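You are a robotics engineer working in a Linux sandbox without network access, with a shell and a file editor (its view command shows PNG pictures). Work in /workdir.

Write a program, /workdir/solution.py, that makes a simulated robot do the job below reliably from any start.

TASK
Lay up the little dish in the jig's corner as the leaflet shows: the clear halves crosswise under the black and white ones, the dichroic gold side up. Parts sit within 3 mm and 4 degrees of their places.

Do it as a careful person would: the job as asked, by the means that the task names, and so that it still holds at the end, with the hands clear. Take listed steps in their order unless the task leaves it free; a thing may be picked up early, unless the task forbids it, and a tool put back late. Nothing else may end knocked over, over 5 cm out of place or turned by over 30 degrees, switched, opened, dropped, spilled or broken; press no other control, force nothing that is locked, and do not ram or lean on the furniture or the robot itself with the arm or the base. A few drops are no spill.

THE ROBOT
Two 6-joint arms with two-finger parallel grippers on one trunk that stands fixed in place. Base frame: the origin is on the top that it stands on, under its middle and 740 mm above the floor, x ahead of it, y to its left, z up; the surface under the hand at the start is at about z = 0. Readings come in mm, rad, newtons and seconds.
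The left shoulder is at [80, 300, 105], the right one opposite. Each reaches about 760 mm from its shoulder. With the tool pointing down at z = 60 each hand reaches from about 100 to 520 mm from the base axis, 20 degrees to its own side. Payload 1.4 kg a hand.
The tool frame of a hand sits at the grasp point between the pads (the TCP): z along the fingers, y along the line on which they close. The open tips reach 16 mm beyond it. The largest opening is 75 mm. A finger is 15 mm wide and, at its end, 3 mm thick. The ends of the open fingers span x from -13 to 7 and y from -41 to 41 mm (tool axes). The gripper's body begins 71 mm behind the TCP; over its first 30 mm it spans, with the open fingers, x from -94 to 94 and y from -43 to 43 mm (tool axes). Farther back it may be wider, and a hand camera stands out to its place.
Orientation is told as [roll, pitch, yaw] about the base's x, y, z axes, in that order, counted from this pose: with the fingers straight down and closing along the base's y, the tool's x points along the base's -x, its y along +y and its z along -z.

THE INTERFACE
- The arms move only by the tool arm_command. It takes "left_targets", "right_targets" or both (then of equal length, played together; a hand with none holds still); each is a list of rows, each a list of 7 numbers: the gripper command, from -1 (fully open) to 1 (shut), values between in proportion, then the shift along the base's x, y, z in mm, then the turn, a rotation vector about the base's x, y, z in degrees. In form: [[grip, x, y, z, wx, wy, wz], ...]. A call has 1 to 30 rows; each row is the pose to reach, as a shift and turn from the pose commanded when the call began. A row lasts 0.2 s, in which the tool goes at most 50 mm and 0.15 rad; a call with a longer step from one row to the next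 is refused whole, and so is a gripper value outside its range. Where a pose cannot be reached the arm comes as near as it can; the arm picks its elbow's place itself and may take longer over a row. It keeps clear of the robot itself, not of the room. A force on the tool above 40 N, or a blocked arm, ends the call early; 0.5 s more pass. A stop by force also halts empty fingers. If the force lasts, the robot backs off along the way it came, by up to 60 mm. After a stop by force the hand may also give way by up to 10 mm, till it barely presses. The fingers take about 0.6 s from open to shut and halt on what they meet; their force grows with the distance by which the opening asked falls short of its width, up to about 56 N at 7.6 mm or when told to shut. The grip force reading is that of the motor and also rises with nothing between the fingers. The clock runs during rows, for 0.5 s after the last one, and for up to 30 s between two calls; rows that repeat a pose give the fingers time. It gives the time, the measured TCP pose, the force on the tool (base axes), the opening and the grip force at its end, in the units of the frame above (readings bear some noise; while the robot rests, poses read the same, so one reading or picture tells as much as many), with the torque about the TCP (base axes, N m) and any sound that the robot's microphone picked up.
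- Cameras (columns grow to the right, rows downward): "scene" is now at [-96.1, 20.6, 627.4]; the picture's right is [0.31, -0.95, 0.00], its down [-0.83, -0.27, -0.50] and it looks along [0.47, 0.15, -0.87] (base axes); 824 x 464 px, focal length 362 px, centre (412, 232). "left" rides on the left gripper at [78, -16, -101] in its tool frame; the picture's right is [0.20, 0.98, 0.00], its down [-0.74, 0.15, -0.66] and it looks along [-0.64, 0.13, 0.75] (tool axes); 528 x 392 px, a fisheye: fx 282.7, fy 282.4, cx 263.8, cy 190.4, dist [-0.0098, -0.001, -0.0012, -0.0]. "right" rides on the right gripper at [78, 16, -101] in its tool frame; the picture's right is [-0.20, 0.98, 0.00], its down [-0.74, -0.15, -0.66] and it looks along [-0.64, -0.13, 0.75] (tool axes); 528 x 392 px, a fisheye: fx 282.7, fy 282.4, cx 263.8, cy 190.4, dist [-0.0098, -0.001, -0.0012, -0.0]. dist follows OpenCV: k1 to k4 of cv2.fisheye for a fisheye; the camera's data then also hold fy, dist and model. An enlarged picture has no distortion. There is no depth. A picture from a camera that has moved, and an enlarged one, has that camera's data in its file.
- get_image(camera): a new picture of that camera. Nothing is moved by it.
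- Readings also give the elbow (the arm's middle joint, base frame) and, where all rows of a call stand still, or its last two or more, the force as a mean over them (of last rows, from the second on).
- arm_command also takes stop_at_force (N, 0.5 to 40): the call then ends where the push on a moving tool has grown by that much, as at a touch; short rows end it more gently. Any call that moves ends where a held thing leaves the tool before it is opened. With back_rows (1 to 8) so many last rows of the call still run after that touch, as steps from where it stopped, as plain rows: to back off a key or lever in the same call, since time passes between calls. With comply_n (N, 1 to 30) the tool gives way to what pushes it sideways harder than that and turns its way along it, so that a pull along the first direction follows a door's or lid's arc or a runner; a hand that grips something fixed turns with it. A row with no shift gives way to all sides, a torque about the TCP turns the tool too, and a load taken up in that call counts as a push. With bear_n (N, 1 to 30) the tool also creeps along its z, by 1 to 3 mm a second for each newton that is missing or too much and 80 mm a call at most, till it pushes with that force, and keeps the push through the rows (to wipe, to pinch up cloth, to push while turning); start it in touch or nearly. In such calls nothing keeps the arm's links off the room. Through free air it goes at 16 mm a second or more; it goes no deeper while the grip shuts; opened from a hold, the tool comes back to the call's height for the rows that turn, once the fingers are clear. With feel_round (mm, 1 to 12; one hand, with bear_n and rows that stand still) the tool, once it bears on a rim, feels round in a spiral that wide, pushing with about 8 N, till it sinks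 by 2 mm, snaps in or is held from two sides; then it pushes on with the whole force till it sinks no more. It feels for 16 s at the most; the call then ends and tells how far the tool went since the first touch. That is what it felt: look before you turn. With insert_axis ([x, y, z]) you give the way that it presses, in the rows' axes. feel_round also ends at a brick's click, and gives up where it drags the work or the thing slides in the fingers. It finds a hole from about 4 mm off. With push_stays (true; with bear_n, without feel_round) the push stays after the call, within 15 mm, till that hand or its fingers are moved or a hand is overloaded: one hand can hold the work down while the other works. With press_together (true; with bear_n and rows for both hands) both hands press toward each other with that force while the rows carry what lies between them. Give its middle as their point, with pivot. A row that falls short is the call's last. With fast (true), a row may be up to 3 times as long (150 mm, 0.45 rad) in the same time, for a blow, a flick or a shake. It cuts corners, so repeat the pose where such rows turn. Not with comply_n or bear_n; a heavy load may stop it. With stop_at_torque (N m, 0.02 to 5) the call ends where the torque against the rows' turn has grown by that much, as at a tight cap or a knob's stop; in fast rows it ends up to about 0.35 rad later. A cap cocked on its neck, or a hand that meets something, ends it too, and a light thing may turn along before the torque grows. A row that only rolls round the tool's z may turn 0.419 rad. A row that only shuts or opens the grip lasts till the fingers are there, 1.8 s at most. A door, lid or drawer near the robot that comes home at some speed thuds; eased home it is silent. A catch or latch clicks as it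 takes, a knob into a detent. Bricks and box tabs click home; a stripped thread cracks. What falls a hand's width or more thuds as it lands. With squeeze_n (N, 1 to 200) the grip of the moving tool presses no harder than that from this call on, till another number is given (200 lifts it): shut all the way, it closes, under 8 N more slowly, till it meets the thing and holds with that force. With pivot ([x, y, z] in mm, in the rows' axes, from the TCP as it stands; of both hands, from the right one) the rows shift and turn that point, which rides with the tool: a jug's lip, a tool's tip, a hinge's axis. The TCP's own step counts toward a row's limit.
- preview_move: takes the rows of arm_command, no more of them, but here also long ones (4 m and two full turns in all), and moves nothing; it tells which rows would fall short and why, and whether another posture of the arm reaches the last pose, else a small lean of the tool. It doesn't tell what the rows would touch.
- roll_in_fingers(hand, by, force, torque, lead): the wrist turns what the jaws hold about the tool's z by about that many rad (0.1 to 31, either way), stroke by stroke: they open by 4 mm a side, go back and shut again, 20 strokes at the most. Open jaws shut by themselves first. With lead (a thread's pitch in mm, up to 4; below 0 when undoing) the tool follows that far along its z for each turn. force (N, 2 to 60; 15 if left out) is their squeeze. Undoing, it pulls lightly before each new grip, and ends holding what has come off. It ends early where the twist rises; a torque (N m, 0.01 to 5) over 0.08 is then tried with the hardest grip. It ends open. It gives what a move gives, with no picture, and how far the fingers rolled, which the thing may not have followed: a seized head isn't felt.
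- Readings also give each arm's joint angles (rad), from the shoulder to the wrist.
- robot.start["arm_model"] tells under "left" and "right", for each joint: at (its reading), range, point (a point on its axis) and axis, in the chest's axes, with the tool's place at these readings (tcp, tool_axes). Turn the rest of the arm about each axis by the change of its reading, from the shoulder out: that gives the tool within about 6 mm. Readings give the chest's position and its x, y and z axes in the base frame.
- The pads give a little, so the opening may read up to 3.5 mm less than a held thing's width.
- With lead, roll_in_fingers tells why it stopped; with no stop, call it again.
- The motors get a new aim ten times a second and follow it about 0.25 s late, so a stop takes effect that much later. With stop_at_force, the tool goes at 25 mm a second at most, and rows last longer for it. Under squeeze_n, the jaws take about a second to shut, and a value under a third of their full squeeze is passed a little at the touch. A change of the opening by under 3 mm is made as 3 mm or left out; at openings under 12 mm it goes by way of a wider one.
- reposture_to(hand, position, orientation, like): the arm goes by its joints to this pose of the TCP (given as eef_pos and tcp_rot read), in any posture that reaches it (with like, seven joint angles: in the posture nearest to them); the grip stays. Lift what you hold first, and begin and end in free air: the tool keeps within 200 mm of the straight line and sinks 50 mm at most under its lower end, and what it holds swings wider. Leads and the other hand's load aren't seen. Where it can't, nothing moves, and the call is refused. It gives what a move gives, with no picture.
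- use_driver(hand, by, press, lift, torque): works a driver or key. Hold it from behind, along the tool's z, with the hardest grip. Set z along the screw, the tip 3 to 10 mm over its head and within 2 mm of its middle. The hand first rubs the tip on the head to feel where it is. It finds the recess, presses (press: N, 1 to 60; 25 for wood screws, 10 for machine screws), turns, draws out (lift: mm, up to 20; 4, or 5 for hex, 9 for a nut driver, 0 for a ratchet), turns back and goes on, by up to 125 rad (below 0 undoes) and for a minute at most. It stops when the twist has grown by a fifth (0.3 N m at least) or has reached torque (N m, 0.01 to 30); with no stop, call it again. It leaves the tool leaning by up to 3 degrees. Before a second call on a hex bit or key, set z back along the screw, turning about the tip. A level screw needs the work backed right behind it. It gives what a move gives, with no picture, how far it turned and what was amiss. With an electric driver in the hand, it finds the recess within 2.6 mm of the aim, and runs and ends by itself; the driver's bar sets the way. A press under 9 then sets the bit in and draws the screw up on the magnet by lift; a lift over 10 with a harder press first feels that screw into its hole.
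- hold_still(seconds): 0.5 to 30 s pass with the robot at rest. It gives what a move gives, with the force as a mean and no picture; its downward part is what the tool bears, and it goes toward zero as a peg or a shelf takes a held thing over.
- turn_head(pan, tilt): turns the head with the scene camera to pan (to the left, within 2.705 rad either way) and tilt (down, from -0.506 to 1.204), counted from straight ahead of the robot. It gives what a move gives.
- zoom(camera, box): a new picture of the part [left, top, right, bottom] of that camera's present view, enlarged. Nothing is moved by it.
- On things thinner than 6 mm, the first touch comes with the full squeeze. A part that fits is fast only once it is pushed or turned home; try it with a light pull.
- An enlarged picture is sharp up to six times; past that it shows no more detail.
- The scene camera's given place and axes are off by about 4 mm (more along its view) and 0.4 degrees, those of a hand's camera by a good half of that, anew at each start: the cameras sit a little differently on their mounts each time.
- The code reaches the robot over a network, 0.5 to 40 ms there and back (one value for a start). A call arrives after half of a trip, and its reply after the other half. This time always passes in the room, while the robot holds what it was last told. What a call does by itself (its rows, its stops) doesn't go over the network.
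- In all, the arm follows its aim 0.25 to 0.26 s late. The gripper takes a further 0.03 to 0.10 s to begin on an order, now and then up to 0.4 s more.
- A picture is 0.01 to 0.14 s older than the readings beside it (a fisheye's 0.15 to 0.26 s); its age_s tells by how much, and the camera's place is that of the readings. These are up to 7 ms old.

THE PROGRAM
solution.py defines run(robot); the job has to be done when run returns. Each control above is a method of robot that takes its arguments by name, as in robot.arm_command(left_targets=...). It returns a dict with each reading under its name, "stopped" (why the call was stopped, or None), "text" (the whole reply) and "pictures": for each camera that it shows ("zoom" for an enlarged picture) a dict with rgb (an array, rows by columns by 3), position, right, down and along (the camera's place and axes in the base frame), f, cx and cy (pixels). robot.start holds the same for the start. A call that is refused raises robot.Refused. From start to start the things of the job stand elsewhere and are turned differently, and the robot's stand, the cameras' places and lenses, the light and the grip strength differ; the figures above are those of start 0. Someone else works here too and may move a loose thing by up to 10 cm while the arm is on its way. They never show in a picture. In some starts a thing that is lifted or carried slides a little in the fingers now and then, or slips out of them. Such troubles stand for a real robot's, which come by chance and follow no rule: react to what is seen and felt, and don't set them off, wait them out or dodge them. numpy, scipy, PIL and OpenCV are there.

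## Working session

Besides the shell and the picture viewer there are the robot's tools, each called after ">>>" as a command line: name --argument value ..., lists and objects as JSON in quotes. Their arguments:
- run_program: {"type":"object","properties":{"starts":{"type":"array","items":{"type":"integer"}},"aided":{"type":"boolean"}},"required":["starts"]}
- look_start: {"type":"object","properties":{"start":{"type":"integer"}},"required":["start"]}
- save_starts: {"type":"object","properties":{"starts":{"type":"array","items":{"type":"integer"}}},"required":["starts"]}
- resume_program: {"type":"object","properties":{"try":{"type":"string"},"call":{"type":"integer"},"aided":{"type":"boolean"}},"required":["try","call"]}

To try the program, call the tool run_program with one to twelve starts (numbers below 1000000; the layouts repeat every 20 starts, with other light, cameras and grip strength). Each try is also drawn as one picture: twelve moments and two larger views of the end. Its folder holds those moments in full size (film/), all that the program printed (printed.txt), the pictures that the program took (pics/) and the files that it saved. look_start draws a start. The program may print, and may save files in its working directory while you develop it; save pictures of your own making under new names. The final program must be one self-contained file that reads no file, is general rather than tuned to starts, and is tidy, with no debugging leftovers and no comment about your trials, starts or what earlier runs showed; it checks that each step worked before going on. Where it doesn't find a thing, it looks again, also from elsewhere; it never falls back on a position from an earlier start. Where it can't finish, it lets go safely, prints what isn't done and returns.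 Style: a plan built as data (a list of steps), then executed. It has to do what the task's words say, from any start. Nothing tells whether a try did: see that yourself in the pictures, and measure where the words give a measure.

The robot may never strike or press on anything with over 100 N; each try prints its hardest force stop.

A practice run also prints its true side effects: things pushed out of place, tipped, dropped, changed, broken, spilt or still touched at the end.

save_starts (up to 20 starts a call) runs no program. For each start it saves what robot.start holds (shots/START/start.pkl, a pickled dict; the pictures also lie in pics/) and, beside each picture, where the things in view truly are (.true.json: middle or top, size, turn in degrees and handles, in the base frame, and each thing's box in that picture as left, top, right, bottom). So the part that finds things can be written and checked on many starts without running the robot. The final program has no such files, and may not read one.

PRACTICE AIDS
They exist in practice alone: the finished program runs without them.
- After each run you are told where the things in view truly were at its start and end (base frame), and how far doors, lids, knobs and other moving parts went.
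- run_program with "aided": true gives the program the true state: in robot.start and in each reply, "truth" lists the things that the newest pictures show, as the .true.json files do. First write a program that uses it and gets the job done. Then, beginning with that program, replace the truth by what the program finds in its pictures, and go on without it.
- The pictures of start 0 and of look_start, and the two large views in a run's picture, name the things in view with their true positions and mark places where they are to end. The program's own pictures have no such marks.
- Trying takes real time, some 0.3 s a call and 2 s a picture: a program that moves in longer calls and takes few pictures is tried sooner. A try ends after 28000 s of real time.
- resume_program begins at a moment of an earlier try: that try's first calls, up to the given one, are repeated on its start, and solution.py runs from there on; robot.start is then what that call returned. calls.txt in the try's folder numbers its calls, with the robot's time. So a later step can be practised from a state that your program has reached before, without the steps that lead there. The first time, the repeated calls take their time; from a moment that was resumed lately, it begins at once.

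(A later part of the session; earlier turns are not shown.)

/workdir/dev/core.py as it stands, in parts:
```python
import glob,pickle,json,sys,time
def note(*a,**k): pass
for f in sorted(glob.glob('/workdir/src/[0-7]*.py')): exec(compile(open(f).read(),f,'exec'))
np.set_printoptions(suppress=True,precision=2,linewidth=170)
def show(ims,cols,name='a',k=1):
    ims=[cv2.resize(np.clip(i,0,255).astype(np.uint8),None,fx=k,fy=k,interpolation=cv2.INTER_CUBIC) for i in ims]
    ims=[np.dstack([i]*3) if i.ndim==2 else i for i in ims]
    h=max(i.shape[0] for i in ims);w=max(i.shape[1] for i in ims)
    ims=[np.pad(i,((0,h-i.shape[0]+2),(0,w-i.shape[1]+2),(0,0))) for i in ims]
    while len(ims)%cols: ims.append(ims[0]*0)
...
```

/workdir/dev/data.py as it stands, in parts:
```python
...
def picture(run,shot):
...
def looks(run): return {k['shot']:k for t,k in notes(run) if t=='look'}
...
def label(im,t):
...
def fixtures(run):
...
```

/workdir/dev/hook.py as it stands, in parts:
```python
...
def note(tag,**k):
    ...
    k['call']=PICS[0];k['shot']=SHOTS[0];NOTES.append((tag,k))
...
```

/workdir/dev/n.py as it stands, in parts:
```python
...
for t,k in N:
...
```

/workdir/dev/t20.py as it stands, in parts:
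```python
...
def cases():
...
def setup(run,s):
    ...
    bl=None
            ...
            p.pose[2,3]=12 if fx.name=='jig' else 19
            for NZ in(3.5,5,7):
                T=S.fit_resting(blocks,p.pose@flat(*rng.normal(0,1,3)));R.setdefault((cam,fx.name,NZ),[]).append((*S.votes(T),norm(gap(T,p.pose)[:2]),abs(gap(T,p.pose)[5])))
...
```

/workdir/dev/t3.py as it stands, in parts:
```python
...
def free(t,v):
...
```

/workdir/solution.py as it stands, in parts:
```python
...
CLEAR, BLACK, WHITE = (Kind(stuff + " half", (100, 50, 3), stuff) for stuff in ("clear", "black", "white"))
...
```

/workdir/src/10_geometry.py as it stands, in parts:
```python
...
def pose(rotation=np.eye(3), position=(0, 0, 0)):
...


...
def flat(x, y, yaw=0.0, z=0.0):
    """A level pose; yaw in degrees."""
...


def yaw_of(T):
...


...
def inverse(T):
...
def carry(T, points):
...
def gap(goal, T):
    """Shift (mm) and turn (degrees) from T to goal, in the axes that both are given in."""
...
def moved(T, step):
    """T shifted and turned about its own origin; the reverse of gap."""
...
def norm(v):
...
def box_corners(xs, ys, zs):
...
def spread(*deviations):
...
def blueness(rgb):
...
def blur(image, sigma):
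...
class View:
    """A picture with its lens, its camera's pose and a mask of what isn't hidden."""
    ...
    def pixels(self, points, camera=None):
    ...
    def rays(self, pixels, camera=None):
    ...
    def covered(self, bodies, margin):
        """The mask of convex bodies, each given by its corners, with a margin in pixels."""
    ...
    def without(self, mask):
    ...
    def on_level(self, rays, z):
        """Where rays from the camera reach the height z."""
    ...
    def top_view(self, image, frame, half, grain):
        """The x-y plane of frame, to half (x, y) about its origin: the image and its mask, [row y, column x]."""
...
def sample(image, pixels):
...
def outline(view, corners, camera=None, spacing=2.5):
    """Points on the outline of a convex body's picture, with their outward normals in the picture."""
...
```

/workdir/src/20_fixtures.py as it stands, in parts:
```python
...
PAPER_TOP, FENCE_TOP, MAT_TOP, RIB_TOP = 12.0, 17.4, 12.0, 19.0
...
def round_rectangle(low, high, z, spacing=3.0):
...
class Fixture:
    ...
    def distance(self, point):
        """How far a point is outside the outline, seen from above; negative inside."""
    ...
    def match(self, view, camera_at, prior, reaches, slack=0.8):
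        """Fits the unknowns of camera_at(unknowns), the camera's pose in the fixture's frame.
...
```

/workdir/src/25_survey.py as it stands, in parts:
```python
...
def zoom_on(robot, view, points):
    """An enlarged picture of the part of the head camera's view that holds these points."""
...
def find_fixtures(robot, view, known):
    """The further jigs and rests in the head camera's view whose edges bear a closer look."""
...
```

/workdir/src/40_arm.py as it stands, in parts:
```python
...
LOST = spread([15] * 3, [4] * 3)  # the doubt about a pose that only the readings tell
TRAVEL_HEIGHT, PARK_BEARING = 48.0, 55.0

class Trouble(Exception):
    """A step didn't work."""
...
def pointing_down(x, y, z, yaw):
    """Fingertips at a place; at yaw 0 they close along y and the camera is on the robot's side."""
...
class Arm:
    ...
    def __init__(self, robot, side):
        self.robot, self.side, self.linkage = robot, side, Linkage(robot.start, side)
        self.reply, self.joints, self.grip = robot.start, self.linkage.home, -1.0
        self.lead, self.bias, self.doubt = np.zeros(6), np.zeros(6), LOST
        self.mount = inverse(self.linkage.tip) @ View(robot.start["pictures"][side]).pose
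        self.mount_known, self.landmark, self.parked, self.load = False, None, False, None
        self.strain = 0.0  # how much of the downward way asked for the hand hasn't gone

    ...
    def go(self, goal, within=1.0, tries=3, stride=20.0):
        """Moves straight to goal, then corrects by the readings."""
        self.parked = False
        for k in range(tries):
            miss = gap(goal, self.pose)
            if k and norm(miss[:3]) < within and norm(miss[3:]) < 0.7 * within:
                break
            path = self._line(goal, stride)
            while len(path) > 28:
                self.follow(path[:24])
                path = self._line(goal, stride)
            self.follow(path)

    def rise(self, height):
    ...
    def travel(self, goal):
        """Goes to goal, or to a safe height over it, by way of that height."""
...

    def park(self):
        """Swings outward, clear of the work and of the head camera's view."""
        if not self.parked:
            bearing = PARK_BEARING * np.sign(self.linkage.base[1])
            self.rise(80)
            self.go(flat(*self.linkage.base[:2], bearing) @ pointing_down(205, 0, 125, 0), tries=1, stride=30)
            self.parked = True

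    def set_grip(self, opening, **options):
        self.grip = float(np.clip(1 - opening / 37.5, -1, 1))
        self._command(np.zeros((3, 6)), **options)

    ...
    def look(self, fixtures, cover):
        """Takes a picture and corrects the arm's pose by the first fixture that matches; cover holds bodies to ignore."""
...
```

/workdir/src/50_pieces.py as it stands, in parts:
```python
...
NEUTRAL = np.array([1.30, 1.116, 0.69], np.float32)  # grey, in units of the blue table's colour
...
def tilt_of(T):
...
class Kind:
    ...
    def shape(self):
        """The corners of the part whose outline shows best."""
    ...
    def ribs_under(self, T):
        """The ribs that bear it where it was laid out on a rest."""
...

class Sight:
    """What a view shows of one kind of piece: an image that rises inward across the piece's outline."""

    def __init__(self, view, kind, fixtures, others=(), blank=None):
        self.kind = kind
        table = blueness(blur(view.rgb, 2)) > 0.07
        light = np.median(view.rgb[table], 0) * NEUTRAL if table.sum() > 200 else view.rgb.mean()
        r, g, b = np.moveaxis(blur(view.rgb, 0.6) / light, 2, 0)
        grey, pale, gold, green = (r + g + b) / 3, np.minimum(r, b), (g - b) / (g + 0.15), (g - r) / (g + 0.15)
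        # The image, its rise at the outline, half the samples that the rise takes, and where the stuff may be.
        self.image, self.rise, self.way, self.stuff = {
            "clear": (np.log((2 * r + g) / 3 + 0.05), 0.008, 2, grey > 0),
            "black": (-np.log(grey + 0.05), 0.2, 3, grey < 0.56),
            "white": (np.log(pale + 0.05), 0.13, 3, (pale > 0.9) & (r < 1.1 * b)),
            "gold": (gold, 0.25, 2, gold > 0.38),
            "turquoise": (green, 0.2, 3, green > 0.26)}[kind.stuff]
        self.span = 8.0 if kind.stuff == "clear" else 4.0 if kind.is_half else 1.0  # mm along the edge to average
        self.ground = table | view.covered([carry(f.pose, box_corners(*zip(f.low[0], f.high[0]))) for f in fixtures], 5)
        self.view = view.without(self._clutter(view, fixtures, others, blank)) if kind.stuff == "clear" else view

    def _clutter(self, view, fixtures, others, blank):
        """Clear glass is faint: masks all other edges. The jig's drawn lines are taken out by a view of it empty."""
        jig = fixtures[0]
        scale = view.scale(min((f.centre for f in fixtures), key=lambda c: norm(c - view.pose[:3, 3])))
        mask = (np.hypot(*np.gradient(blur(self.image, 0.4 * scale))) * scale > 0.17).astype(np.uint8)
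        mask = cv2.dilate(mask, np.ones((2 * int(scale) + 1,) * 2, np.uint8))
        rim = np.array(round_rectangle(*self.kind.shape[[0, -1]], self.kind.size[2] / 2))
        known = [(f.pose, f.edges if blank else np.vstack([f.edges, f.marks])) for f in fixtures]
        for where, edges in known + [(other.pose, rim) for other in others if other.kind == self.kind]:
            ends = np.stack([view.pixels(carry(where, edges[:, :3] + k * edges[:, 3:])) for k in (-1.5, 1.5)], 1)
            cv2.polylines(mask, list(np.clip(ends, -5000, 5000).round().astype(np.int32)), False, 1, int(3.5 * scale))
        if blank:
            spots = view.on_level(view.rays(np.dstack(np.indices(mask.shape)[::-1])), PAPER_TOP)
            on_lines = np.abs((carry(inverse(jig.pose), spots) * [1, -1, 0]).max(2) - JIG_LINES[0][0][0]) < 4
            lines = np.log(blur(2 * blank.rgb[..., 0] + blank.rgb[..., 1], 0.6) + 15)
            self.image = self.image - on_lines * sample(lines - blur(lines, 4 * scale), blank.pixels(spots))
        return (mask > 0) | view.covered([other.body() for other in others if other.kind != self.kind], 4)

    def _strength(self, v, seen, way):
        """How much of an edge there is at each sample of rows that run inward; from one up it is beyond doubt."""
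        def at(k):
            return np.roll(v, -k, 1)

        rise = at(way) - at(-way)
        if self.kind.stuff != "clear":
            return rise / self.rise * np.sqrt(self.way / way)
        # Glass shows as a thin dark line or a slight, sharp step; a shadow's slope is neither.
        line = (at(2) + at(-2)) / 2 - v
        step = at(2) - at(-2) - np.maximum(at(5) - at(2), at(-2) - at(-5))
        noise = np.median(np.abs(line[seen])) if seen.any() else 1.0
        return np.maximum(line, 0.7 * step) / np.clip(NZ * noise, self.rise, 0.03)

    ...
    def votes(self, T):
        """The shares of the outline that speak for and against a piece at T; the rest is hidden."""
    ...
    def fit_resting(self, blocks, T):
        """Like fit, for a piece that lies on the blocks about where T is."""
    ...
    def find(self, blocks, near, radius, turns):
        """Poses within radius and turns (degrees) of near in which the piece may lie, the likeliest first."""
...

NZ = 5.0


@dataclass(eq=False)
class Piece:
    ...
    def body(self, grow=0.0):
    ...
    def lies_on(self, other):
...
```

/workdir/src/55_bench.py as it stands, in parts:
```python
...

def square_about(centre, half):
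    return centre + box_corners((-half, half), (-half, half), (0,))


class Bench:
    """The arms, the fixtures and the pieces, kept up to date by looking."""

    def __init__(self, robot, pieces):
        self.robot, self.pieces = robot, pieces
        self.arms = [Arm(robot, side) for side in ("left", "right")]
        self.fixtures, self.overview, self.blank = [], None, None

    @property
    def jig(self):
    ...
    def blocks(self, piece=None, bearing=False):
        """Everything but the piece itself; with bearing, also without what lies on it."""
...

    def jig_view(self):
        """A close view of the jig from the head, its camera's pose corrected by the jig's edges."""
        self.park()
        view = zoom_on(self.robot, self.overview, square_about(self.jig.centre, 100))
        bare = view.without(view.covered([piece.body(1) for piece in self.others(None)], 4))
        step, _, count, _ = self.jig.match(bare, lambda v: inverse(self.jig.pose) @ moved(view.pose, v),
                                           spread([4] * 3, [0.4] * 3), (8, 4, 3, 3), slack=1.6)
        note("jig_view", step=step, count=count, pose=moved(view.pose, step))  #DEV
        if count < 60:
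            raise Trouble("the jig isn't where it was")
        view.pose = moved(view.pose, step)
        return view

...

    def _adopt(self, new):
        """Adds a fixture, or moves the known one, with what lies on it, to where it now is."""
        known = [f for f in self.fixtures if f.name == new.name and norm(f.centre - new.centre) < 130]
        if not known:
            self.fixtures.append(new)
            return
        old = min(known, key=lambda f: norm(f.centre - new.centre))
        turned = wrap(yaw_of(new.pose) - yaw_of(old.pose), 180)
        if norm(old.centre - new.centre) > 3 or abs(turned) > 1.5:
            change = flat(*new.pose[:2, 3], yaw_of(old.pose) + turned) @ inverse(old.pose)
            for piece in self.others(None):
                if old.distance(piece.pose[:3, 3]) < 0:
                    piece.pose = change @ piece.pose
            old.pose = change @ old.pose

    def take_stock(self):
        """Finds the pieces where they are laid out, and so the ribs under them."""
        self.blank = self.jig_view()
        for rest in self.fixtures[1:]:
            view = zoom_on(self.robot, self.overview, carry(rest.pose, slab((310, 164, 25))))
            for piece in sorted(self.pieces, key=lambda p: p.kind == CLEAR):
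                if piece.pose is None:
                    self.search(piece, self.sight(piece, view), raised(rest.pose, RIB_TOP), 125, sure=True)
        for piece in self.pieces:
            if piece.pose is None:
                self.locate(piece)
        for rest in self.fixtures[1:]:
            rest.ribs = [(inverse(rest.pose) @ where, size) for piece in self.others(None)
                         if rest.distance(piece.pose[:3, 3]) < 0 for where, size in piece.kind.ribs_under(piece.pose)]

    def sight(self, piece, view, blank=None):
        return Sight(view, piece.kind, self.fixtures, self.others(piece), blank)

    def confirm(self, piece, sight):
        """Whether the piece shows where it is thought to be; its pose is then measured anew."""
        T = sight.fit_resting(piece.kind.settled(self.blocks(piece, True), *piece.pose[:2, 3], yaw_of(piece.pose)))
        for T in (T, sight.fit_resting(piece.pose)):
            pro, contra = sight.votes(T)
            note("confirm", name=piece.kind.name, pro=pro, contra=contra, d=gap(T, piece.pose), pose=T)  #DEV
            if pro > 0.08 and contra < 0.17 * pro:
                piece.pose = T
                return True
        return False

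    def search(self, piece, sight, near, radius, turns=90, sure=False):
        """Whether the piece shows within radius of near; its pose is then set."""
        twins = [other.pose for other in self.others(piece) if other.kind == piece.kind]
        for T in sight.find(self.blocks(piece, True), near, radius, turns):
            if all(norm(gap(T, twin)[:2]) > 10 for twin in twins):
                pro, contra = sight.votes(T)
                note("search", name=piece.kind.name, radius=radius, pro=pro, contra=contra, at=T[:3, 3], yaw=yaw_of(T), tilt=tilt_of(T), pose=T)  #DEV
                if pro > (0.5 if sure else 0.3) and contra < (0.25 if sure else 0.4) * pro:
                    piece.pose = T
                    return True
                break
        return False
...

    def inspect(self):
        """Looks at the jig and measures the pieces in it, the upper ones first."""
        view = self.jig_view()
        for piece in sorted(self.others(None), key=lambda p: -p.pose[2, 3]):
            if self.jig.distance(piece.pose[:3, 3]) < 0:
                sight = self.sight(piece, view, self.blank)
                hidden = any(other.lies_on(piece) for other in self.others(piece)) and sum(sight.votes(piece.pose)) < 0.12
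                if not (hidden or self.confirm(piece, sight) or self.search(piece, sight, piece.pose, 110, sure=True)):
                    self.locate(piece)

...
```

```bash
cd /workdir && cat > dev/t21.py <<'E'
exec(open('/workdir/dev/t20.py').read().split("if __name__")[0])
want=sys.argv[1];rng=np.random.default_rng(0);ims=[]
def draw(v,T,kind,im,col):
    pts,_=outline(v,carry(T,kind.shape),spacing=4)
    for u in v.pixels(pts): cv2.circle(im,(int(round(u[0])),int(round(u[1]))),1,col,-1)
n=0
for run,s in cases():
    L=looks(run)
    if (s in L)!=(want=='hand'): continue
    if s in L and L[s]['name']!='jig': continue
    F,v,fx,P,bl=setup(run,s)
    for p,x in P:
        if p.kind is not CLEAR or x['tilt'] or fx.distance(p.pose[:3,3])>0 or norm(p.pose[:2,3]-v.pose[:2,3])>(150 if not bl else 999): continue
        others=[q for q,_ in P if q is not p]
        if any(q.kind.is_half and q.lies_on(p) for q in others): continue
        S=Sight(v,CLEAR,F,others,bl);blocks=[b for f in F for b in f.blocks()];z=p.pose[2,3]
        p.pose[2,3]=12
        T=S.fit_resting(blocks,p.pose@flat(*rng.normal(0,1,3)))
        print(run[4:],s,'z',z,(inverse(F[0].pose)@p.pose)[:2,3].round(),np.round(S.votes(p.pose),2),np.round(S.votes(T),2),gap(T,p.pose).round(1), 'tips',L[s]['tips'][2,3].round() if s in L else '',len(others));n+=1
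    if n>int(sys.argv[2]): break
E
python3 dev/t21.py hand 30; python3 dev/t21.py scene 30
```

```text
start27 246 z 12.0 [ 56. -35.] [0.46 0.34] [0.44 0.35] [ 0.   1.   0.  -0.   0.   0.7] tips 64.0 4
start27 255 z 12.0 [ 56. -35.] [0.63 0.31] [0.54 0.3 ] [-0.1  2.3  0.  -0.  -0.   0.3] tips 29.0 3
start32 150 z 12.0 [ 50. -75.] [0. 0.] [0. 0.] [ 1.  -1.3  0.   0.   0.  -0.7] tips 48.0 9
start32 150 z 12.0 [ 50. -25.] [0. 0.] [0.03 0.16] [-3.8  1.4 -0.   0.   0.  -3.6] tips 48.0 9
start27 207 z 12.0 [ 56. -34.] [0.77 0.23] [0.77 0.23] [-0.1 -1.6 -0.   0.  -0.   0.4] tips 67.0 3
start32 111 z 12.0 [ 50. -75.] [0. 0.] [0.16 0.24] [ 1.5 -4.2  0.   0.  -0.  -1.2] tips 111.0 9
start32 111 z 12.0 [ 50. -25.] [0. 0.] [0.25 0.26] [ 7.2 -0.4  0.  -0.   0.  -0. ] tips 111.0 9
start7 22 z 12.0 [ 54. -33.] [0.52 0.28] [0.63 0.29] [-0.4 -1.4 -0.   0.1 -0.  -0.2] tips 33.0 4
start2 53 z 12.0 [ 53. -82.] [0.15 0.51] [0.67 0.31] [-1.4 -1.3 -0.  -0.   0.   0.1] tips 30.0 6
start2 53 z 12.0 [ 52. -25.] [0.14 0.02] [0.29 0.03] [-0.1 -2.5  0.   0.   0.  -0.8] tips 30.0 6
start22 25 z 12.0 [ 55. -34.] [0.6 0.4] [0.66 0.34] [-0.1 -0.4 -0.   0.   0.   0.2] tips 32.0 9
start5 32 z 12.0 [ 50. -85.] [0.62 0.01] [0.72 0.09] [-1.  -4.  -0.  -0.   0.   0.3] tips 33.0 9
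start32 124 z 12.0 [ 50. -75.] [0. 0.] [0.21 0.11] [-3.1 -4.4 -0.   0.   0.   0.3] tips 108.0 9
start32 124 z 12.0 [ 50. -25.] [0. 0.] [0.26 0.54] [-8.2 -4.7 -0.  -0.   0.  -0.1] tips 108.0 9
start32 159 z 12.0 [ 50. -75.] [0. 0.] [0.22 0.6 ] [ 4.4 -5.4  0.   0.   0.  -1.9] tips 115.0 9
start32 159 z 12.0 [ 50. -25.] [0. 0.] [0.2  0.37] [ 3.8  4.2  5.4  0.   0.  -0.6] tips 115.0 9
start32 125 z 12.0 [ 50. -75.] [0. 0.] [0.22 0.65] [ 6.5 -3.9  0.   0.  -0.   0.2] tips 42.0 9
start32 125 z 12.0 [ 50. -25.] [0. 0.] [0.35 0.42] [-4.7 -4.2 -0.   0.   0.  -0.2] tips 42.0 9
start32 82 z 12.0 [ 54. -83.] [0.53 0.35] [0.7 0.3] [-1.2 -1.9 -0.   0.   0.   0.6] tips 64.0 9
start32 82 z 12.0 [ 50. -25.] [0.28 0.02] [0.41 0.02] [ 0.6 -4.1  0.  -0.  -0.   0.1] tips 64.0 9
start27 228 z 12.0 [ 56. -34.] [0.6  0.33] [0.53 0.43] [-0.1  1.2  0.  -0.  -0.   0.1] tips 31.0 3
start35 47 z 12.0 [ 55. -82.] [0.58 0.07] [0.61 0.12] [-0.2 -0.9 -0.   0.   0.   1. ] tips 31.0 9
start35 47 z 12.0 [ 53. -30.] [0. 0.] [0.25 0.02] [ 0.7 -1.1 -0.  -0.  -0.  -0.5] tips 31.0 9
start32 179 z 12.0 [ 50. -75.] [0. 0.] [0.08 0.  ] [-0.8  1.9  2.9  3.   0.   0.6] tips 110.0 9
start32 179 z 12.0 [ 50. -25.] [0. 0.] [0.03 0.22] [ 4.2 -0.6  0.  -0.  -0.   4.2] tips 110.0 9
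start27 247 z 12.0 [ 56. -35.] [0.64 0.3 ] [0.66 0.28] [-0.1 -1.7 -0.  -0.  -0.   0.2] tips 29.0 3
start32 160 z 12.0 [ 50. -75.] [0. 0.] [0.21 0.57] [ 3.6 -3.9  0.  -0.  -0.   0. ] tips 43.0 9
start32 160 z 12.0 [ 50. -25.] [0. 0.] [0.37 0.28] [-4.8 -3.9 -0.   0.   0.  -0.1] tips 43.0 9
start12 18 z 12.0 [ 54. -33.] [0.5  0.43] [0.68 0.32] [-0.9 -0.9 -0.   0.   0.  -0.6] tips 31.0 9
start27 270 z 12.0 [ 56. -35.] [0.39 0.34] [0.38 0.36] [ 0.3  1.7  0.  -0.   0.   0.9] tips 64.0 4
start32 180 z 12.0 [ 50. -75.] [0. 0.] [0. 0.] [ 1.6  0.3  0.   0.   0.  -0.4] tips 47.0 9
start32 180 z 12.0 [ 50. -25.] [0. 0.] [0. 0.] [0.2 0.7 0.  0.  0.  1. ] tips 47.0 9
start32 91 z 12.0 [ 54. -83.] [0.97 0.01] [0.98 0.  ] [-0.4 -1.  -0.   0.   0.  -0.3] tips  9
start32 91 z 12.0 [ 50. -25.] [0.33 0.  ] [0.46 0.  ] [-0.   2.4  0.   0.   0.  -0.2] tips  9
start35 53 z 12.0 [ 55. -81.] [0.59 0.  ] [0.61 0.  ] [-0.9 -0.8 -0.   0.   0.  -0. ] tips  9
start35 53 z 12.0 [ 53. -30.] [0.26 0.  ] [0.51 0.  ] [-2.1 -0.3 -0.  -0.   0.  -0.3] tips  9
start32 58 z 12.0 [ 50. -25.] [0.33 0.  ] [0.41 0.05] [-2.1  2.7  2.9  2.9 -0.1  2. ] tips  9
start33 42 z 12.0 [ 50. -77.] [0.31 0.  ] [0.37 0.22] [-0.7 -4.   0.   0.  -0.  -0.1] tips  5
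start32 187 z 12.0 [ 50. -76.] [0. 0.] [0.09 0.11] [-0.1  2.4 -0.  -0.   0.   3.8] tips  9
start32 187 z 12.0 [ 50. -25.] [0. 0.] [0.12 0.  ] [-0.7  2.5 -0.   0.   0.   0.5] tips  9
start27 253 z 12.0 [ 56. -35.] [0.97 0.  ] [0.97 0.  ] [-0.1 -0.8 -0.   0.   0.1  0.3] tips  3
start32 43 z 12.0 [ 56. -35.] [0.88 0.  ] [0.88 0.  ] [-0.  -0.4 -0.   0.   0.   0.2] tips  9
start22 31 z 12.0 [ 53. -31.] [0.65 0.  ] [0.9 0. ] [-0.1 -0.6 -0.  -0.   0.  -0.2] tips  9
start32 140 z 12.0 [ 50. -75.] [0.19 0.  ] [0.39 0.14] [ 1.2 -3.4  0.   0.   0.  -1.2] tips  9
start32 140 z 12.0 [ 50. -25.] [0. 0.] [0.14 0.56] [-5.5  2.3 -0.   0.   0.  -0.6] tips  9
start27 235 z 12.0 [ 56. -34.] [0.99 0.01] [1. 0.] [-0.1 -0.7 -0.   0.   0.1  0.3] tips  3
start27 245 z 12.0 [ 56. -35.] [0.96 0.  ] [0.96 0.  ] [-0.1 -0.8 -0.   0.   0.   0.2] tips  3
start27 191 z 12.0 [ 56. -34.] [1. 0.] [1. 0.] [-0.1 -0.7 -0.   0.   0.1  0.2] tips  3
start32 81 z 12.0 [ 54. -83.] [0.97 0.01] [0.98 0.  ] [-0.4 -1.4 -0.   0.   0.  -0.3] tips  9
start32 81 z 12.0 [ 50. -25.] [0.33 0.  ] [0.47 0.  ] [-0.   2.4 -0.   0.   0.  -0. ] tips  9
start32 118 z 12.0 [ 50. -75.] [0.19 0.  ] [0.46 0.  ] [ 1.6  2.4  0.  -0.   0.  -0.3] tips  9
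start32 118 z 12.0 [ 50. -25.] [0. 0.] [0.15 0.58] [-5.1  2.6 -0.   0.   0.  -1.1] tips  9
start32 105 z 12.0 [ 50. -75.] [0.19 0.  ] [0.42 0.  ] [ 1.3  2.3  0.   0.   0.  -0.9] tips  9
start32 105 z 12.0 [ 50. -25.] [0. 0.] [0.16 0.52] [-5.1  2.4 -0.   0.   0.  -0.6] tips  9
start32 98 z 12.0 [ 54. -83.] [0.97 0.01] [0.98 0.  ] [-0.4 -1.3 -0.   0.   0.  -0.3] tips  9
start32 98 z 12.0 [ 50. -25.] [0.33 0.  ] [0.41 0.07] [-2.1  2.7  2.9  2.9 -0.   1.9] tips  9
start32 74 z 12.0 [ 54. -83.] [0.97 0.01] [0.98 0.  ] [-0.4 -1.1 -0.   0.   0.  -0.3] tips  9
start32 74 z 12.0 [ 50. -25.] [0.33 0.  ] [0.47 0.  ] [0.  2.5 0.  0.  0.  0. ] tips  9
start22 50 z 12.0 [ 50. -77.] [0. 0.] [0.17 0.  ] [ 2.   2.4 -0.   0.  -0.  -0.2] tips  9
start22 50 z 12.0 [ 53. -27.] [0.02 0.  ] [0.31 0.  ] [-2.7 -0.9 -0.   0.   0.  -0.4] tips  9
start35 31 z 12.0 [ 53. -32.] [0.58 0.  ] [0.89 0.  ] [-0.1 -1.3 -0.  -0.   0.  -0. ] tips  9
start27 261 z 12.0 [ 56. -35.] [0.97 0.  ] [0.97 0.  ] [-0.1 -0.8 -0.   0.   0.   0.2] tips  3
start27 269 z 12.0 [ 56. -35.] [0.89 0.  ] [0.88 0.  ] [-0.1 -0.8 -0.   0.   0.1  0.3] tips  3
```

```bash
cd /workdir && cat > dev/t22.py <<'E'
exec(open('/workdir/dev/t20.py').read().split("if __name__")[0])
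ims=[]
for run,s in [('012_start32',43),('012_start32',58),('012_start32',91),('012_start32',105),('011_start22',50),('011_start33',42),('011_start35',53),('012_start27',253)]:
    F,v,fx,P,bl=setup(run,s);T=F[0].pose@flat(55,-55,0,13.5)
    a,_=v.top_view(v.rgb,T,(80,80),.6);b,_=bl.top_view(bl.rgb,T,(80,80),.6)
    r=np.log((blur(a,.7)+8)/(blur(b,.7)+8));r-=np.median(r.reshape(-1,3),0)
    ims+=[label(a[::-1],s),np.clip(128+r*900,0,255)[::-1]]
show(ims,4)
E
python3 dev/t22.py
```

```text
(no output)
```

View /workdir/dev/a.png

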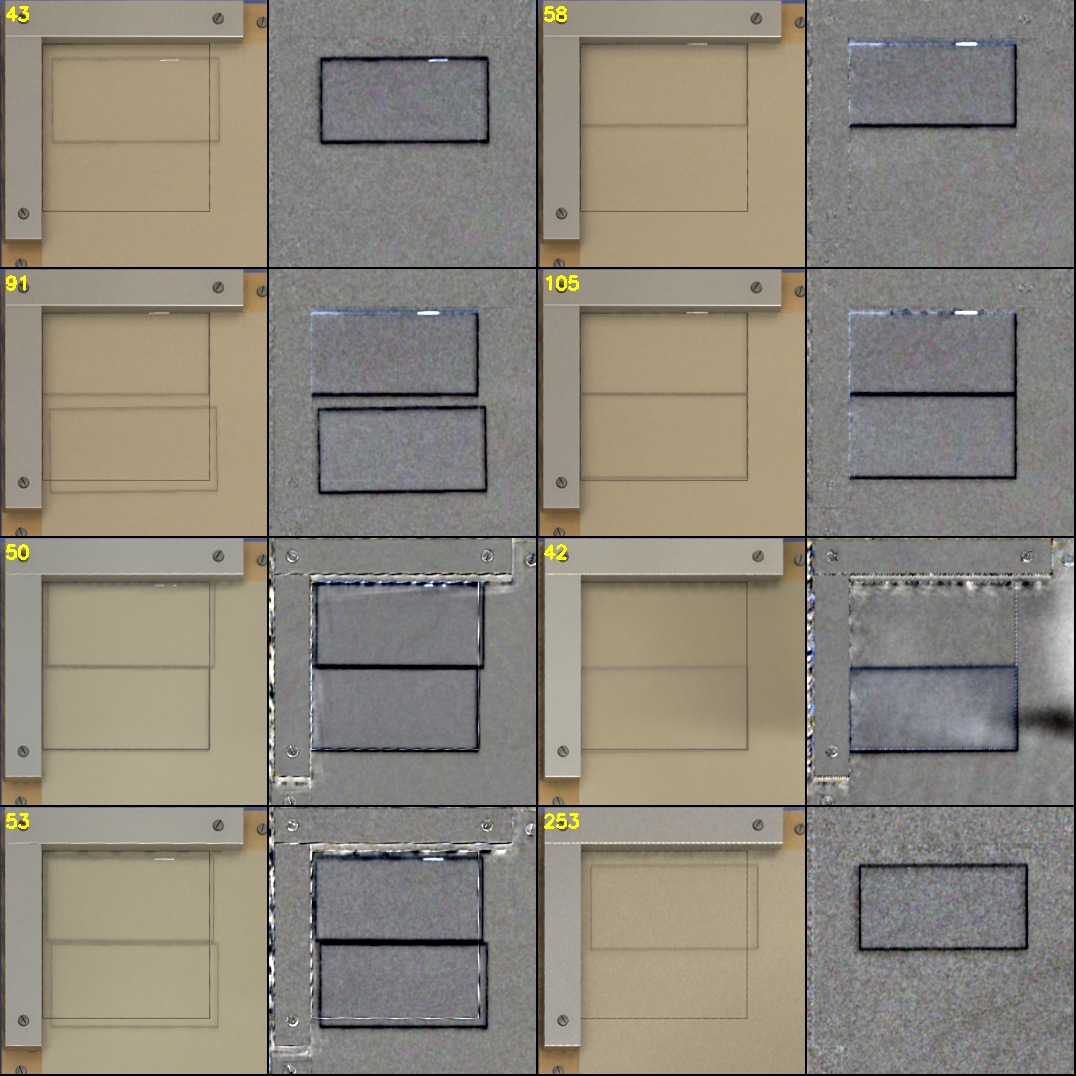

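```bash
cd /workdir && python3 - <<'E'
exec(open('/workdir/dev/data.py').read())
show([label(picture(r,1)['rgb'],r) for r in ('012_start20','012_start27','012_start32','012_start55')],2,k=.85)
E
python3 dev/n.py 012_start20 0 30 fixture search
```

```text
4/2 fixture jig at=[332. 197.] yaw=-90.04 x=[ 1.1 0. -0. ] count=315 share=0.61
5/3 fixture rest at=[221.8 -67.6] yaw=117.79 x=[0.5 0. 1.8] count=406 share=0.80
6/4 fixture rest at=[346. 478.7] yaw=92.62 x=[ 0.7 -0.1 0.6] count=272 share=0.65
8/6 search white half radius=125 pro=1.00 contra=0.00 at=[174.6 20.5 19. ] yaw=27.79 tilt=0.22
8/6 search broad bar radius=125 pro=1.00 contra=0.00 at=[239.3 -37.6 19. ] yaw=117.51 tilt=0.05
8/6 search slim bar radius=125 pro=1.00 contra=0.00 at=[186.3 -65.4 19. ] yaw=117.94 tilt=0.03
8/6 search oblong radius=125 pro=1.00 contra=0.00 at=[271.9 -99.6 19. ] yaw=117.79 tilt=0.07
8/6 search square radius=125 pro=1.00 contra=0.00 at=[ 218.8 -127.3 19. ] yaw=118.00 tilt=0.03
8/6 search pebble radius=125 pro=1.00 contra=0.00 at=[ 243.9 -176.2 19. ] yaw=117.79 tilt=0.00
8/6 search pebble radius=125 pro=1.00 contra=0.00 at=[ 297.6 -148.8 19. ] yaw=117.79 tilt=0.00
8/6 search clear half radius=125 pro=0.19 contra=0.22 at=[107.8 -44.1 0. ] yaw=117.63 tilt=0.01
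8/6 search clear half radius=125 pro=0.19 contra=0.22 at=[107.8 -44.1 0. ] yaw=117.63 tilt=0.01
9/7 search black half radius=125 pro=1.00 contra=0.00 at=[349.8 388.7 19. ] yaw=2.73 tilt=0.22
9/7 search clear half radius=125 pro=0.66 contra=0.12 at=[346.6 479.5 19. ] yaw=2.69 tilt=0.03
9/7 search clear half radius=125 pro=0.31 contra=0.08 at=[341.4 569.8 19. ] yaw=2.82 tilt=0.00
10/8 search clear half radius=125 pro=0.50 contra=0.32 at=[353.7 313. 0. ] yaw=-0.19 tilt=0.03
11/9 search clear half radius=125 pro=0.35 contra=0.33 at=[353.5 313.4 -0. ] yaw=-0.76 tilt=0.02
12/10 search clear half radius=125 pro=0.01 contra=0.32 at=[361.1 203.1 12. ] yaw=-89.88 tilt=0.00
13/11 search clear half radius=125 pro=0.00 contra=0.11 at=[265.3 205.4 12. ] yaw=-89.27 tilt=0.00
14/12 search clear half radius=125 pro=0.00 contra=1.00 at=[558. 183.8 0. ] yaw=-79.59 tilt=0.01
17/13 search clear half radius=125 pro=0.69 contra=0.18 at=[331.3 313.3 0. ] yaw=0.41 tilt=0.03
22/17 fixture jig at=[332. 196.9] yaw=-90.04 x=[ 1.1 0. -0. ] count=300 share=0.58
23/18 fixture rest at=[221.8 -67.6] yaw=117.79 x=[0.5 0. 1.8] count=419 share=0.82
24/19 fixture rest at=[346. 478.7] yaw=92.61 x=[ 0.7 -0.1 0.6] count=280 share=0.67
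25/20 search clear half radius=125 pro=0.38 contra=0.34 at=[365.3 313.5 0. ] yaw=-0.71 tilt=0.02
26/21 search clear half radius=125 pro=0.30 contra=0.32 at=[349.7 313. 0. ] yaw=-0.67 tilt=0.02
27/22 search clear half radius=125 pro=0.31 contra=0.33 at=[355.2 312.7 0. ] yaw=-0.22 tilt=0.03
28/23 search clear half radius=125 pro=0.01 contra=0.10 at=[265.3 205.4 12. ] yaw=-89.17 tilt=0.00
29/24 search clear half radius=125 pro=0.00 contra=1.00 at=[128.2 467.6 0. ] yaw=62.25 tilt=0.00
```

View /workdir/dev/a.png

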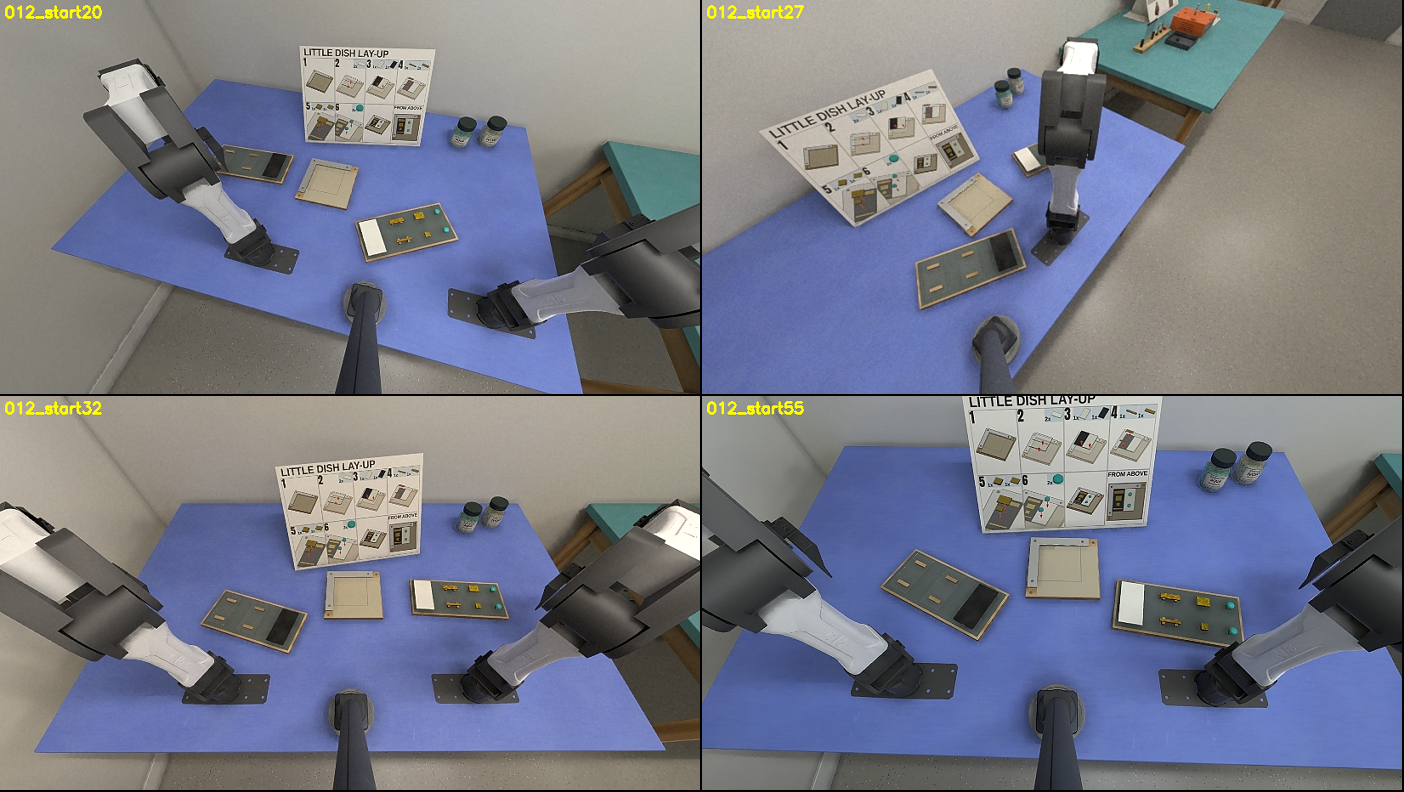

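```bash
cd /workdir && python3 - <<'E'
def sub(f,a,b,n=1):
    s=open(f).read();assert s.count(a)>=1,(f,a);open(f,'w').write(s.replace(a,b,n))
def between(f,a,b,new):
    s=open(f).read();i=s.index(a);j=s.index(b,i);open(f,'w').write(s[:i]+new+s[j:])
P='src/50_pieces.py'
between(P,"    def __init__(self, view, kind, fixtures","    def _strength",'''    def __init__(self, view, kind, fixtures, others=(), blank=None):
        self.kind, self.view = kind, view
        table = blueness(blur(view.rgb, 2)) > 0.07
        light = np.median(view.rgb[table], 0) * NEUTRAL if table.sum() > 200 else view.rgb.mean()
        r, g, b = np.moveaxis(blur(view.rgb, 0.6) / light, 2, 0)
        grey, pale, gold, green = (r + g + b) / 3, np.minimum(r, b), (g - b) / (g + 0.15), (g - r) / (g + 0.15)
        # The image, its rise at the outline, half the samples that the rise takes, and where the stuff may be.
        self.image, self.rise, self.way, self.stuff = {
            "clear": (brightness(view), 0.008, 2, grey > 0),
            "black": (-np.log(grey + 0.05), 0.2, 3, grey < 0.56),
            "white": (np.log(pale + 0.05), 0.13, 3, (pale > 0.9) & (r < 1.1 * b)),
            "gold": (gold, 0.25, 2, gold > 0.38),
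            "turquoise": (green, 0.2, 3, green > 0.26)}[kind.stuff]
        self.span = 8.0 if kind.stuff == "clear" else 4.0 if kind.is_half else 1.0  # mm along the edge to average
        self.ground = table | view.covered([carry(f.pose, box_corners(*zip(f.low[0], f.high[0]))) for f in fixtures], 5)
        if kind.stuff == "clear":
            self._leave_out_clutter(fixtures, others, blank)

    def _leave_out_clutter(self, fixtures, others, blank):
        """Clear glass is faint: takes away blank, a view of the empty jig, and masks all other edges."""
        view = self.view
        if blank:
            spots = view.on_level(view.rays(np.dstack(np.indices(view.free.shape)[::-1])), PAPER_TOP)
            self.image = self.image - sample(brightness(blank), blank.pixels(spots))
        scale = view.scale(min((f.centre for f in fixtures), key=lambda c: norm(c - view.pose[:3, 3])))
        mask = (np.hypot(*np.gradient(blur(self.image, 0.4 * scale))) * scale > 0.17).astype(np.uint8)
        mask = cv2.dilate(mask, np.ones((2 * int(scale) + 1,) * 2, np.uint8))
        rim = np.array(round_rectangle(*self.kind.shape[[0, -1]], self.kind.size[2] / 2))
        known = [(f.pose, f.edges if blank else np.vstack([f.edges, f.marks])) for f in fixtures]
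        for where, edges in known + [(other.pose, rim) for other in others if other.kind == self.kind]:
            ends = np.stack([view.pixels(carry(where, edges[:, :3] + k * edges[:, 3:])) for k in (-1.5, 1.5)], 1)
            cv2.polylines(mask, list(np.clip(ends, -5000, 5000).round().astype(np.int32)), False, 1, int(3.5 * scale))
        self.view = view.without((mask > 0) | view.covered([other.body() for other in others if other.kind != self.kind], 4))

''')
sub(P,"class Sight:",'''def brightness(view):
    return np.log(blur(2 * view.rgb[..., 0] + view.rgb[..., 1], 0.6) + 15)


class Sight:''')
sub(P,"np.clip(NZ * noise","np.clip(5 * noise")
sub(P,"NZ = 5.0\n\n\n","")
B='src/55_bench.py'
sub(B,"self.fixtures, self.overview, self.blank = [], None, None","self.fixtures, self.overview, self.blank, self.head_error = [], None, None, np.zeros(6)")
between(B,"    def jig_view(self):","    def _adopt",'''    def head_view(self, centre, half):
        self.park()
        view = zoom_on(self.robot, self.overview, centre + box_corners((-half, half), (-half, half), (0,)))
        view.pose = moved(view.pose, self.head_error)
        return view

    def hand_view(self, centre, half):
        """A view from the hand on that side, high enough to show about half to each side of centre."""
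        arm = min(self.arms, key=lambda a: norm(a.linkage.base - centre))
        out = centre - arm.linkage.base
        bearing = flat(*arm.linkage.base[:2], np.degrees(np.arctan2(out[1], out[0])))
        self.arms[arm is self.arms[0]].park()
        arm.set_grip(75)
        arm.travel(bearing @ pointing_down(np.clip(norm(out[:2]), 200, 420), 0, half, 0))
        return self.look(arm)

    def jig_view(self):
        """A close view of the jig from the head, its camera's pose corrected by the jig's edges."""
        view = self.head_view(self.jig.centre, 100)
        bare = view.without(view.covered([piece.body(1) for piece in self.others(None)], 4))
        step, _, count, _ = self.jig.match(bare, lambda v: inverse(self.jig.pose) @ moved(view.pose, v),
                                           spread([4] * 3, [0.4] * 3), (8, 4, 3, 3), slack=1.6)
        if count < 60:
            raise Trouble("the jig isn't where it was")
        centre, corrected = self.jig.centre, moved(view.pose, step)
        if self.blank is None or norm(view.pixels(centre, corrected) - view.pixels(centre)) > view.scale(centre):
            view.pose, self.head_error = corrected, self.head_error + step
        note("jig_view", step=step, count=count, pose=view.pose)  #DEV
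        return view

    def survey(self):
        """Finds the jig and the rests, or finds them again; moves the arms and the head where some are hidden."""
        (pan, tilt), found, now, home = self.robot.start["head pan, tilt"], [], 0, None
        for swing, bearing in product((0, 0.4, -0.4, -0.8), (PARK_BEARING, -30, 55)):
            self.park(bearing)
            if swing != now:
                self.robot.turn_head(pan=pan + swing, tilt=tilt)
            now, view = swing, View(self.robot.get_image(camera="scene")["pictures"]["scene"])
            found += find_fixtures(self.robot, view, found)
            if home is None and any(fixture.name == "jig" for fixture in found):
                home, self.overview = swing, view
            if len(found) == 3:
                break
        if home is None:
            raise Trouble("the jig can't be seen")
        if home != now:
            self.robot.turn_head(pan=pan + home, tilt=tilt)
        for fixture in sorted(found, key=lambda f: f.name):
            self._adopt(fixture)

''')
between(B,"    def take_stock(self):","    def inspect",'''    def take_stock(self):
        """Finds the pieces where they are laid out, and so the ribs under them."""
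        self.blank = self.jig_view()
        self.sweep(self.pieces, self._rest_views(self.head_view) + self._rest_views(self.hand_view))
        for rest in self.fixtures[1:]:
            rest.ribs = [(inverse(rest.pose) @ where, size) for piece in self.others(None)
                         if rest.distance(piece.pose[:3, 3]) < 0 for where, size in piece.kind.ribs_under(piece.pose)]

    def sight(self, piece, view, blank=None):
        return Sight(view, piece.kind, self.fixtures, self.others(piece), blank)

    def confirm(self, piece, sight):
        """Whether the piece shows where it is thought to be; its pose is then measured anew."""
        T = sight.fit_resting(self.blocks(piece, True), piece.pose)
        pro, contra = sight.votes(T)
        note("confirm", name=piece.kind.name, pro=pro, contra=contra, d=gap(T, piece.pose), pose=T)  #DEV
        if pro > 0.1 and contra < 0.2 * pro:
            piece.pose = T
        return piece.pose is T

    def search(self, piece, sight, near, radius, turns=90):
        """Whether the piece shows within radius of near; its pose is then set."""
        twins = [other.pose for other in self.others(piece) if other.kind == piece.kind]
        for T in sight.find(self.blocks(piece, True), near, radius, turns):
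            if all(norm(gap(T, twin)[:2]) > 10 for twin in twins):
                pro, contra = sight.votes(T)
                note("search", name=piece.kind.name, radius=radius, pro=pro, contra=contra, at=T[:3, 3], yaw=yaw_of(T), tilt=tilt_of(T), pose=T)  #DEV
                if pro > 0.45 and contra < (0.55 if piece.kind == CLEAR else 0.3) * pro:
                    piece.pose = T
                return piece.pose is T
        return False

    def _rest_views(self, viewer):
        ends = [carry(rest.pose, (x, 0, RIB_TOP)) for rest in self.fixtures[1:] for x in (-62, 62)]
        return [(viewer, end, 90) for end in sorted(ends, key=lambda p: -abs(p[1]))]

    def sweep(self, pieces, views):
        """Looks for pieces in one view (viewer, centre, half its width) after the other, till all are found."""
        missing = sorted(pieces, key=lambda piece: piece.kind == CLEAR)
        for viewer, centre, half in views:
            with suppress(Trouble):
                view = missing and viewer(centre, half)
                missing = [p for p in missing if not self.search(p, self.sight(p, view), pose(position=centre), half - 5)]
        for piece in missing:
            piece.pose = None

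    def locate(self, piece):
        """Looks for a piece where it was last, then all over the table, with the head and with a hand."""
        last = (self.jig.centre if piece.pose is None else piece.pose[:3, 3]) * [1, 1, 0] + [0, 0, 14]
        spots = sorted(box_corners((190, 360, 500), range(-595, 596, 170), (14,)), key=lambda p: norm(p - last))
        tiles = [(self.head_view, spot, 130) for spot in spots]
        self.sweep([piece], [(self.head_view, last, 90), *tiles[:4], (self.hand_view, last, 110), *tiles[4:],
                             *self._rest_views(self.hand_view)])

''')
sub(B,"self.search(piece, sight, piece.pose, 110, sure=True)","self.search(piece, sight, piece.pose, 110)")
sub(B,'''    def park(self):
        for arm in self.arms:
            arm.park()
''','''    def park(self, bearing=PARK_BEARING):
        for arm in self.arms:
            arm.park(bearing)
''')
between(B,"def square_about","class Bench","")
A='src/40_arm.py'
sub(A,"TRAVEL_HEIGHT, PARK_BEARING = 48.0, 55.0","TRAVEL_HEIGHT, PARK_BEARING = 48.0, 20.0")
between(A,"    def park(self):","    def set_grip",'''    def park(self, bearing=PARK_BEARING):
        """Draws back, clear of the work and of the head camera's view; bearing counts outward."""
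        if self.parked != bearing:
            self.rise(80)
            side = flat(*self.linkage.base[:2], bearing * np.sign(self.linkage.base[1]))
            self.go(side @ pointing_down(205, 0, 125, 0), tries=1, stride=30)
            self.parked = bearing

''')
sub(A,"self.parked, self.load = False, None, False, None","self.parked, self.load = False, None, None, None")
sub(A,"        self.parked = False\n","        self.parked = None\n")
E
grep -n "parked" src/*.py; sed -i 's/for NZ in(3.5,5,7):/for NZ in(5,):/' dev/t20.py; python3 dev/t21.py scene 40 | grep -v "start35\|start22\|start33"
```

```text
src/40_arm.py:33:        self.mount_known, self.landmark, self.parked, self.load = False, None, None, None
src/40_arm.py:99:        self.parked = None
src/40_arm.py:122:        if self.parked != bearing:
src/40_arm.py:126:            self.parked = bearing
src/60_work.py:220:            rated = [(best[0] + 0.5 * (not arm.parked), arm, best[1]) for best, arm in rated if best]
start32 91 z 12.0 [ 54. -83.] [0.98 0.  ] [0.98 0.  ] [-0.5 -0.9 -0.   0.   0.  -0.2] tips  9
start32 91 z 12.0 [ 50. -25.] [0.39 0.  ] [0.4 0. ] [-0.   0.4  0.  -0.  -0.  -0.3] tips  9
start32 58 z 12.0 [ 50. -25.] [0.42 0.  ] [0.43 0.  ] [-0.1  0.1 -0.  -0.  -0.  -0.1] tips  9
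start32 187 z 12.0 [ 50. -76.] [0.43 0.  ] [0.43 0.  ] [ 0.1  0.1 -0.  -0.  -0.  -0.4] tips  9
start32 187 z 12.0 [ 50. -25.] [0.09 0.  ] [0.08 0.  ] [-0.7 -0.1 -0.   0.  -0.  -0.3] tips  9
start27 253 z 12.0 [ 56. -35.] [1. 0.] [1. 0.] [-0.  -0.7 -0.   0.   0.   0.2] tips  3
start32 43 z 12.0 [ 56. -35.] [0.94 0.  ] [0.94 0.  ] [ 0.  -0.3 -0.   0.   0.   0.3] tips  9
start32 140 z 12.0 [ 50. -75.] [0.47 0.  ] [0.48 0.  ] [-0.  -0.3 -0.   0.   0.   0. ] tips  9
start32 140 z 12.0 [ 50. -25.] [0.09 0.  ] [0.09 0.  ] [-0.1 -0.1  0.  -0.  -0.  -0.5] tips  9
start27 235 z 12.0 [ 56. -34.] [0.95 0.  ] [0.93 0.  ] [ 0.1 -0.6 -0.  -0.   0.   0.3] tips  3
start27 245 z 12.0 [ 56. -35.] [0.97 0.  ] [0.96 0.  ] [ 0.  -0.8 -0.  -0.   0.   0.2] tips  3
start27 191 z 12.0 [ 56. -34.] [0.99 0.  ] [0.98 0.  ] [ 0.1 -0.6 -0.   0.   0.   0.3] tips  3
start32 81 z 12.0 [ 54. -83.] [0.98 0.  ] [0.98 0.  ] [-0.4 -0.9 -0.   0.   0.  -0.2] tips  9
start32 81 z 12.0 [ 50. -25.] [0.43 0.  ] [0.43 0.  ] [-0.   0.1  0.  -0.  -0.  -0.1] tips  9
start32 118 z 12.0 [ 50. -75.] [0.47 0.  ] [0.48 0.  ] [-0.1 -0.1 -0.   0.   0.  -0.1] tips  9
start32 118 z 12.0 [ 50. -25.] [0.08 0.  ] [0.16 0.41] [-4.6  0.1 -0.   0.   0.  -1.1] tips  9
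start32 105 z 12.0 [ 50. -75.] [0.47 0.  ] [0.47 0.  ] [-0.  -0.1  0.   0.   0.   0. ] tips  9
start32 105 z 12.0 [ 50. -25.] [0.1 0. ] [0.1  0.25] [-3.6  0.4 -0.   0.   0.  -2.1] tips  9
start32 98 z 12.0 [ 54. -83.] [0.98 0.  ] [0.98 0.  ] [-0.4 -0.9 -0.   0.   0.  -0.2] tips  9
start32 98 z 12.0 [ 50. -25.] [0.43 0.  ] [0.44 0.  ] [-0.  -0.  -0.  -0.  -0.  -0.1] tips  9
start32 74 z 12.0 [ 54. -83.] [0.98 0.  ] [0.98 0.  ] [-0.5 -0.9 -0.   0.   0.  -0.2] tips  9
start32 74 z 12.0 [ 50. -25.] [0.43 0.  ] [0.43 0.  ] [-0.1  0.   0.  -0.  -0.  -0. ] tips  9
start27 261 z 12.0 [ 56. -35.] [0.99 0.  ] [0.98 0.  ] [ 0.  -0.7 -0.  -0.   0.   0.3] tips  3
start27 269 z 12.0 [ 56. -35.] [0.89 0.  ] [0.87 0.  ] [ 0.  -0.7 -0.   0.   0.   0.2] tips  3
start32 50 z 12.0 [ 56. -35.] [0.94 0.  ] [0.94 0.  ] [ 0.  -0.3 -0.  -0.   0.   0.3] tips  9
start27 225 z 12.0 [ 56. -34.] [0.97 0.  ] [0.95 0.  ] [ 0.1 -0.6 -0.   0.   0.   0.3] tips  3
start27 286 z 12.0 [ 56. -35.] [0.91 0.  ] [0.9 0. ] [-0.  -0.7 -0.   0.   0.   0.2] tips  3
start32 15 z 12.0 [ 56. -35.] [0.93 0.  ] [0.93 0.  ] [ 0.  -0.3 -0.  -0.   0.   0.3] tips  9
start27 198 z 12.0 [ 56. -34.] [0.96 0.  ] [0.94 0.  ] [ 0.  -0.6 -0.   0.   0.   0.3] tips  3
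start32 173 z 12.0 [ 50. -75.] [0.47 0.  ] [0.47 0.  ] [-0.  -0.1 -0.   0.  -0.   0. ] tips  9
start32 173 z 12.0 [ 50. -25.] [0.1 0. ] [0.15 0.57] [-5.1  0.  -0.   0.   0.  -0.7] tips  9
start27 279 z 12.0 [ 56. -35.] [1. 0.] [1. 0.] [ 0.  -0.7 -0.  -0.   0.   0.3] tips  3
start32 29 z 12.0 [ 56. -35.] [0.95 0.  ] [0.94 0.  ] [ 0.  -0.3 -0.   0.   0.   0.3] tips  9
start32 67 z 12.0 [ 54. -83.] [1. 0.] [1. 0.] [-0.4 -0.9 -0.   0.   0.  -0.2] tips  9
start32 67 z 12.0 [ 50. -25.] [0.43 0.  ] [0.43 0.  ] [ 0.   0.   0.  -0.  -0.  -0.2] tips  9
```

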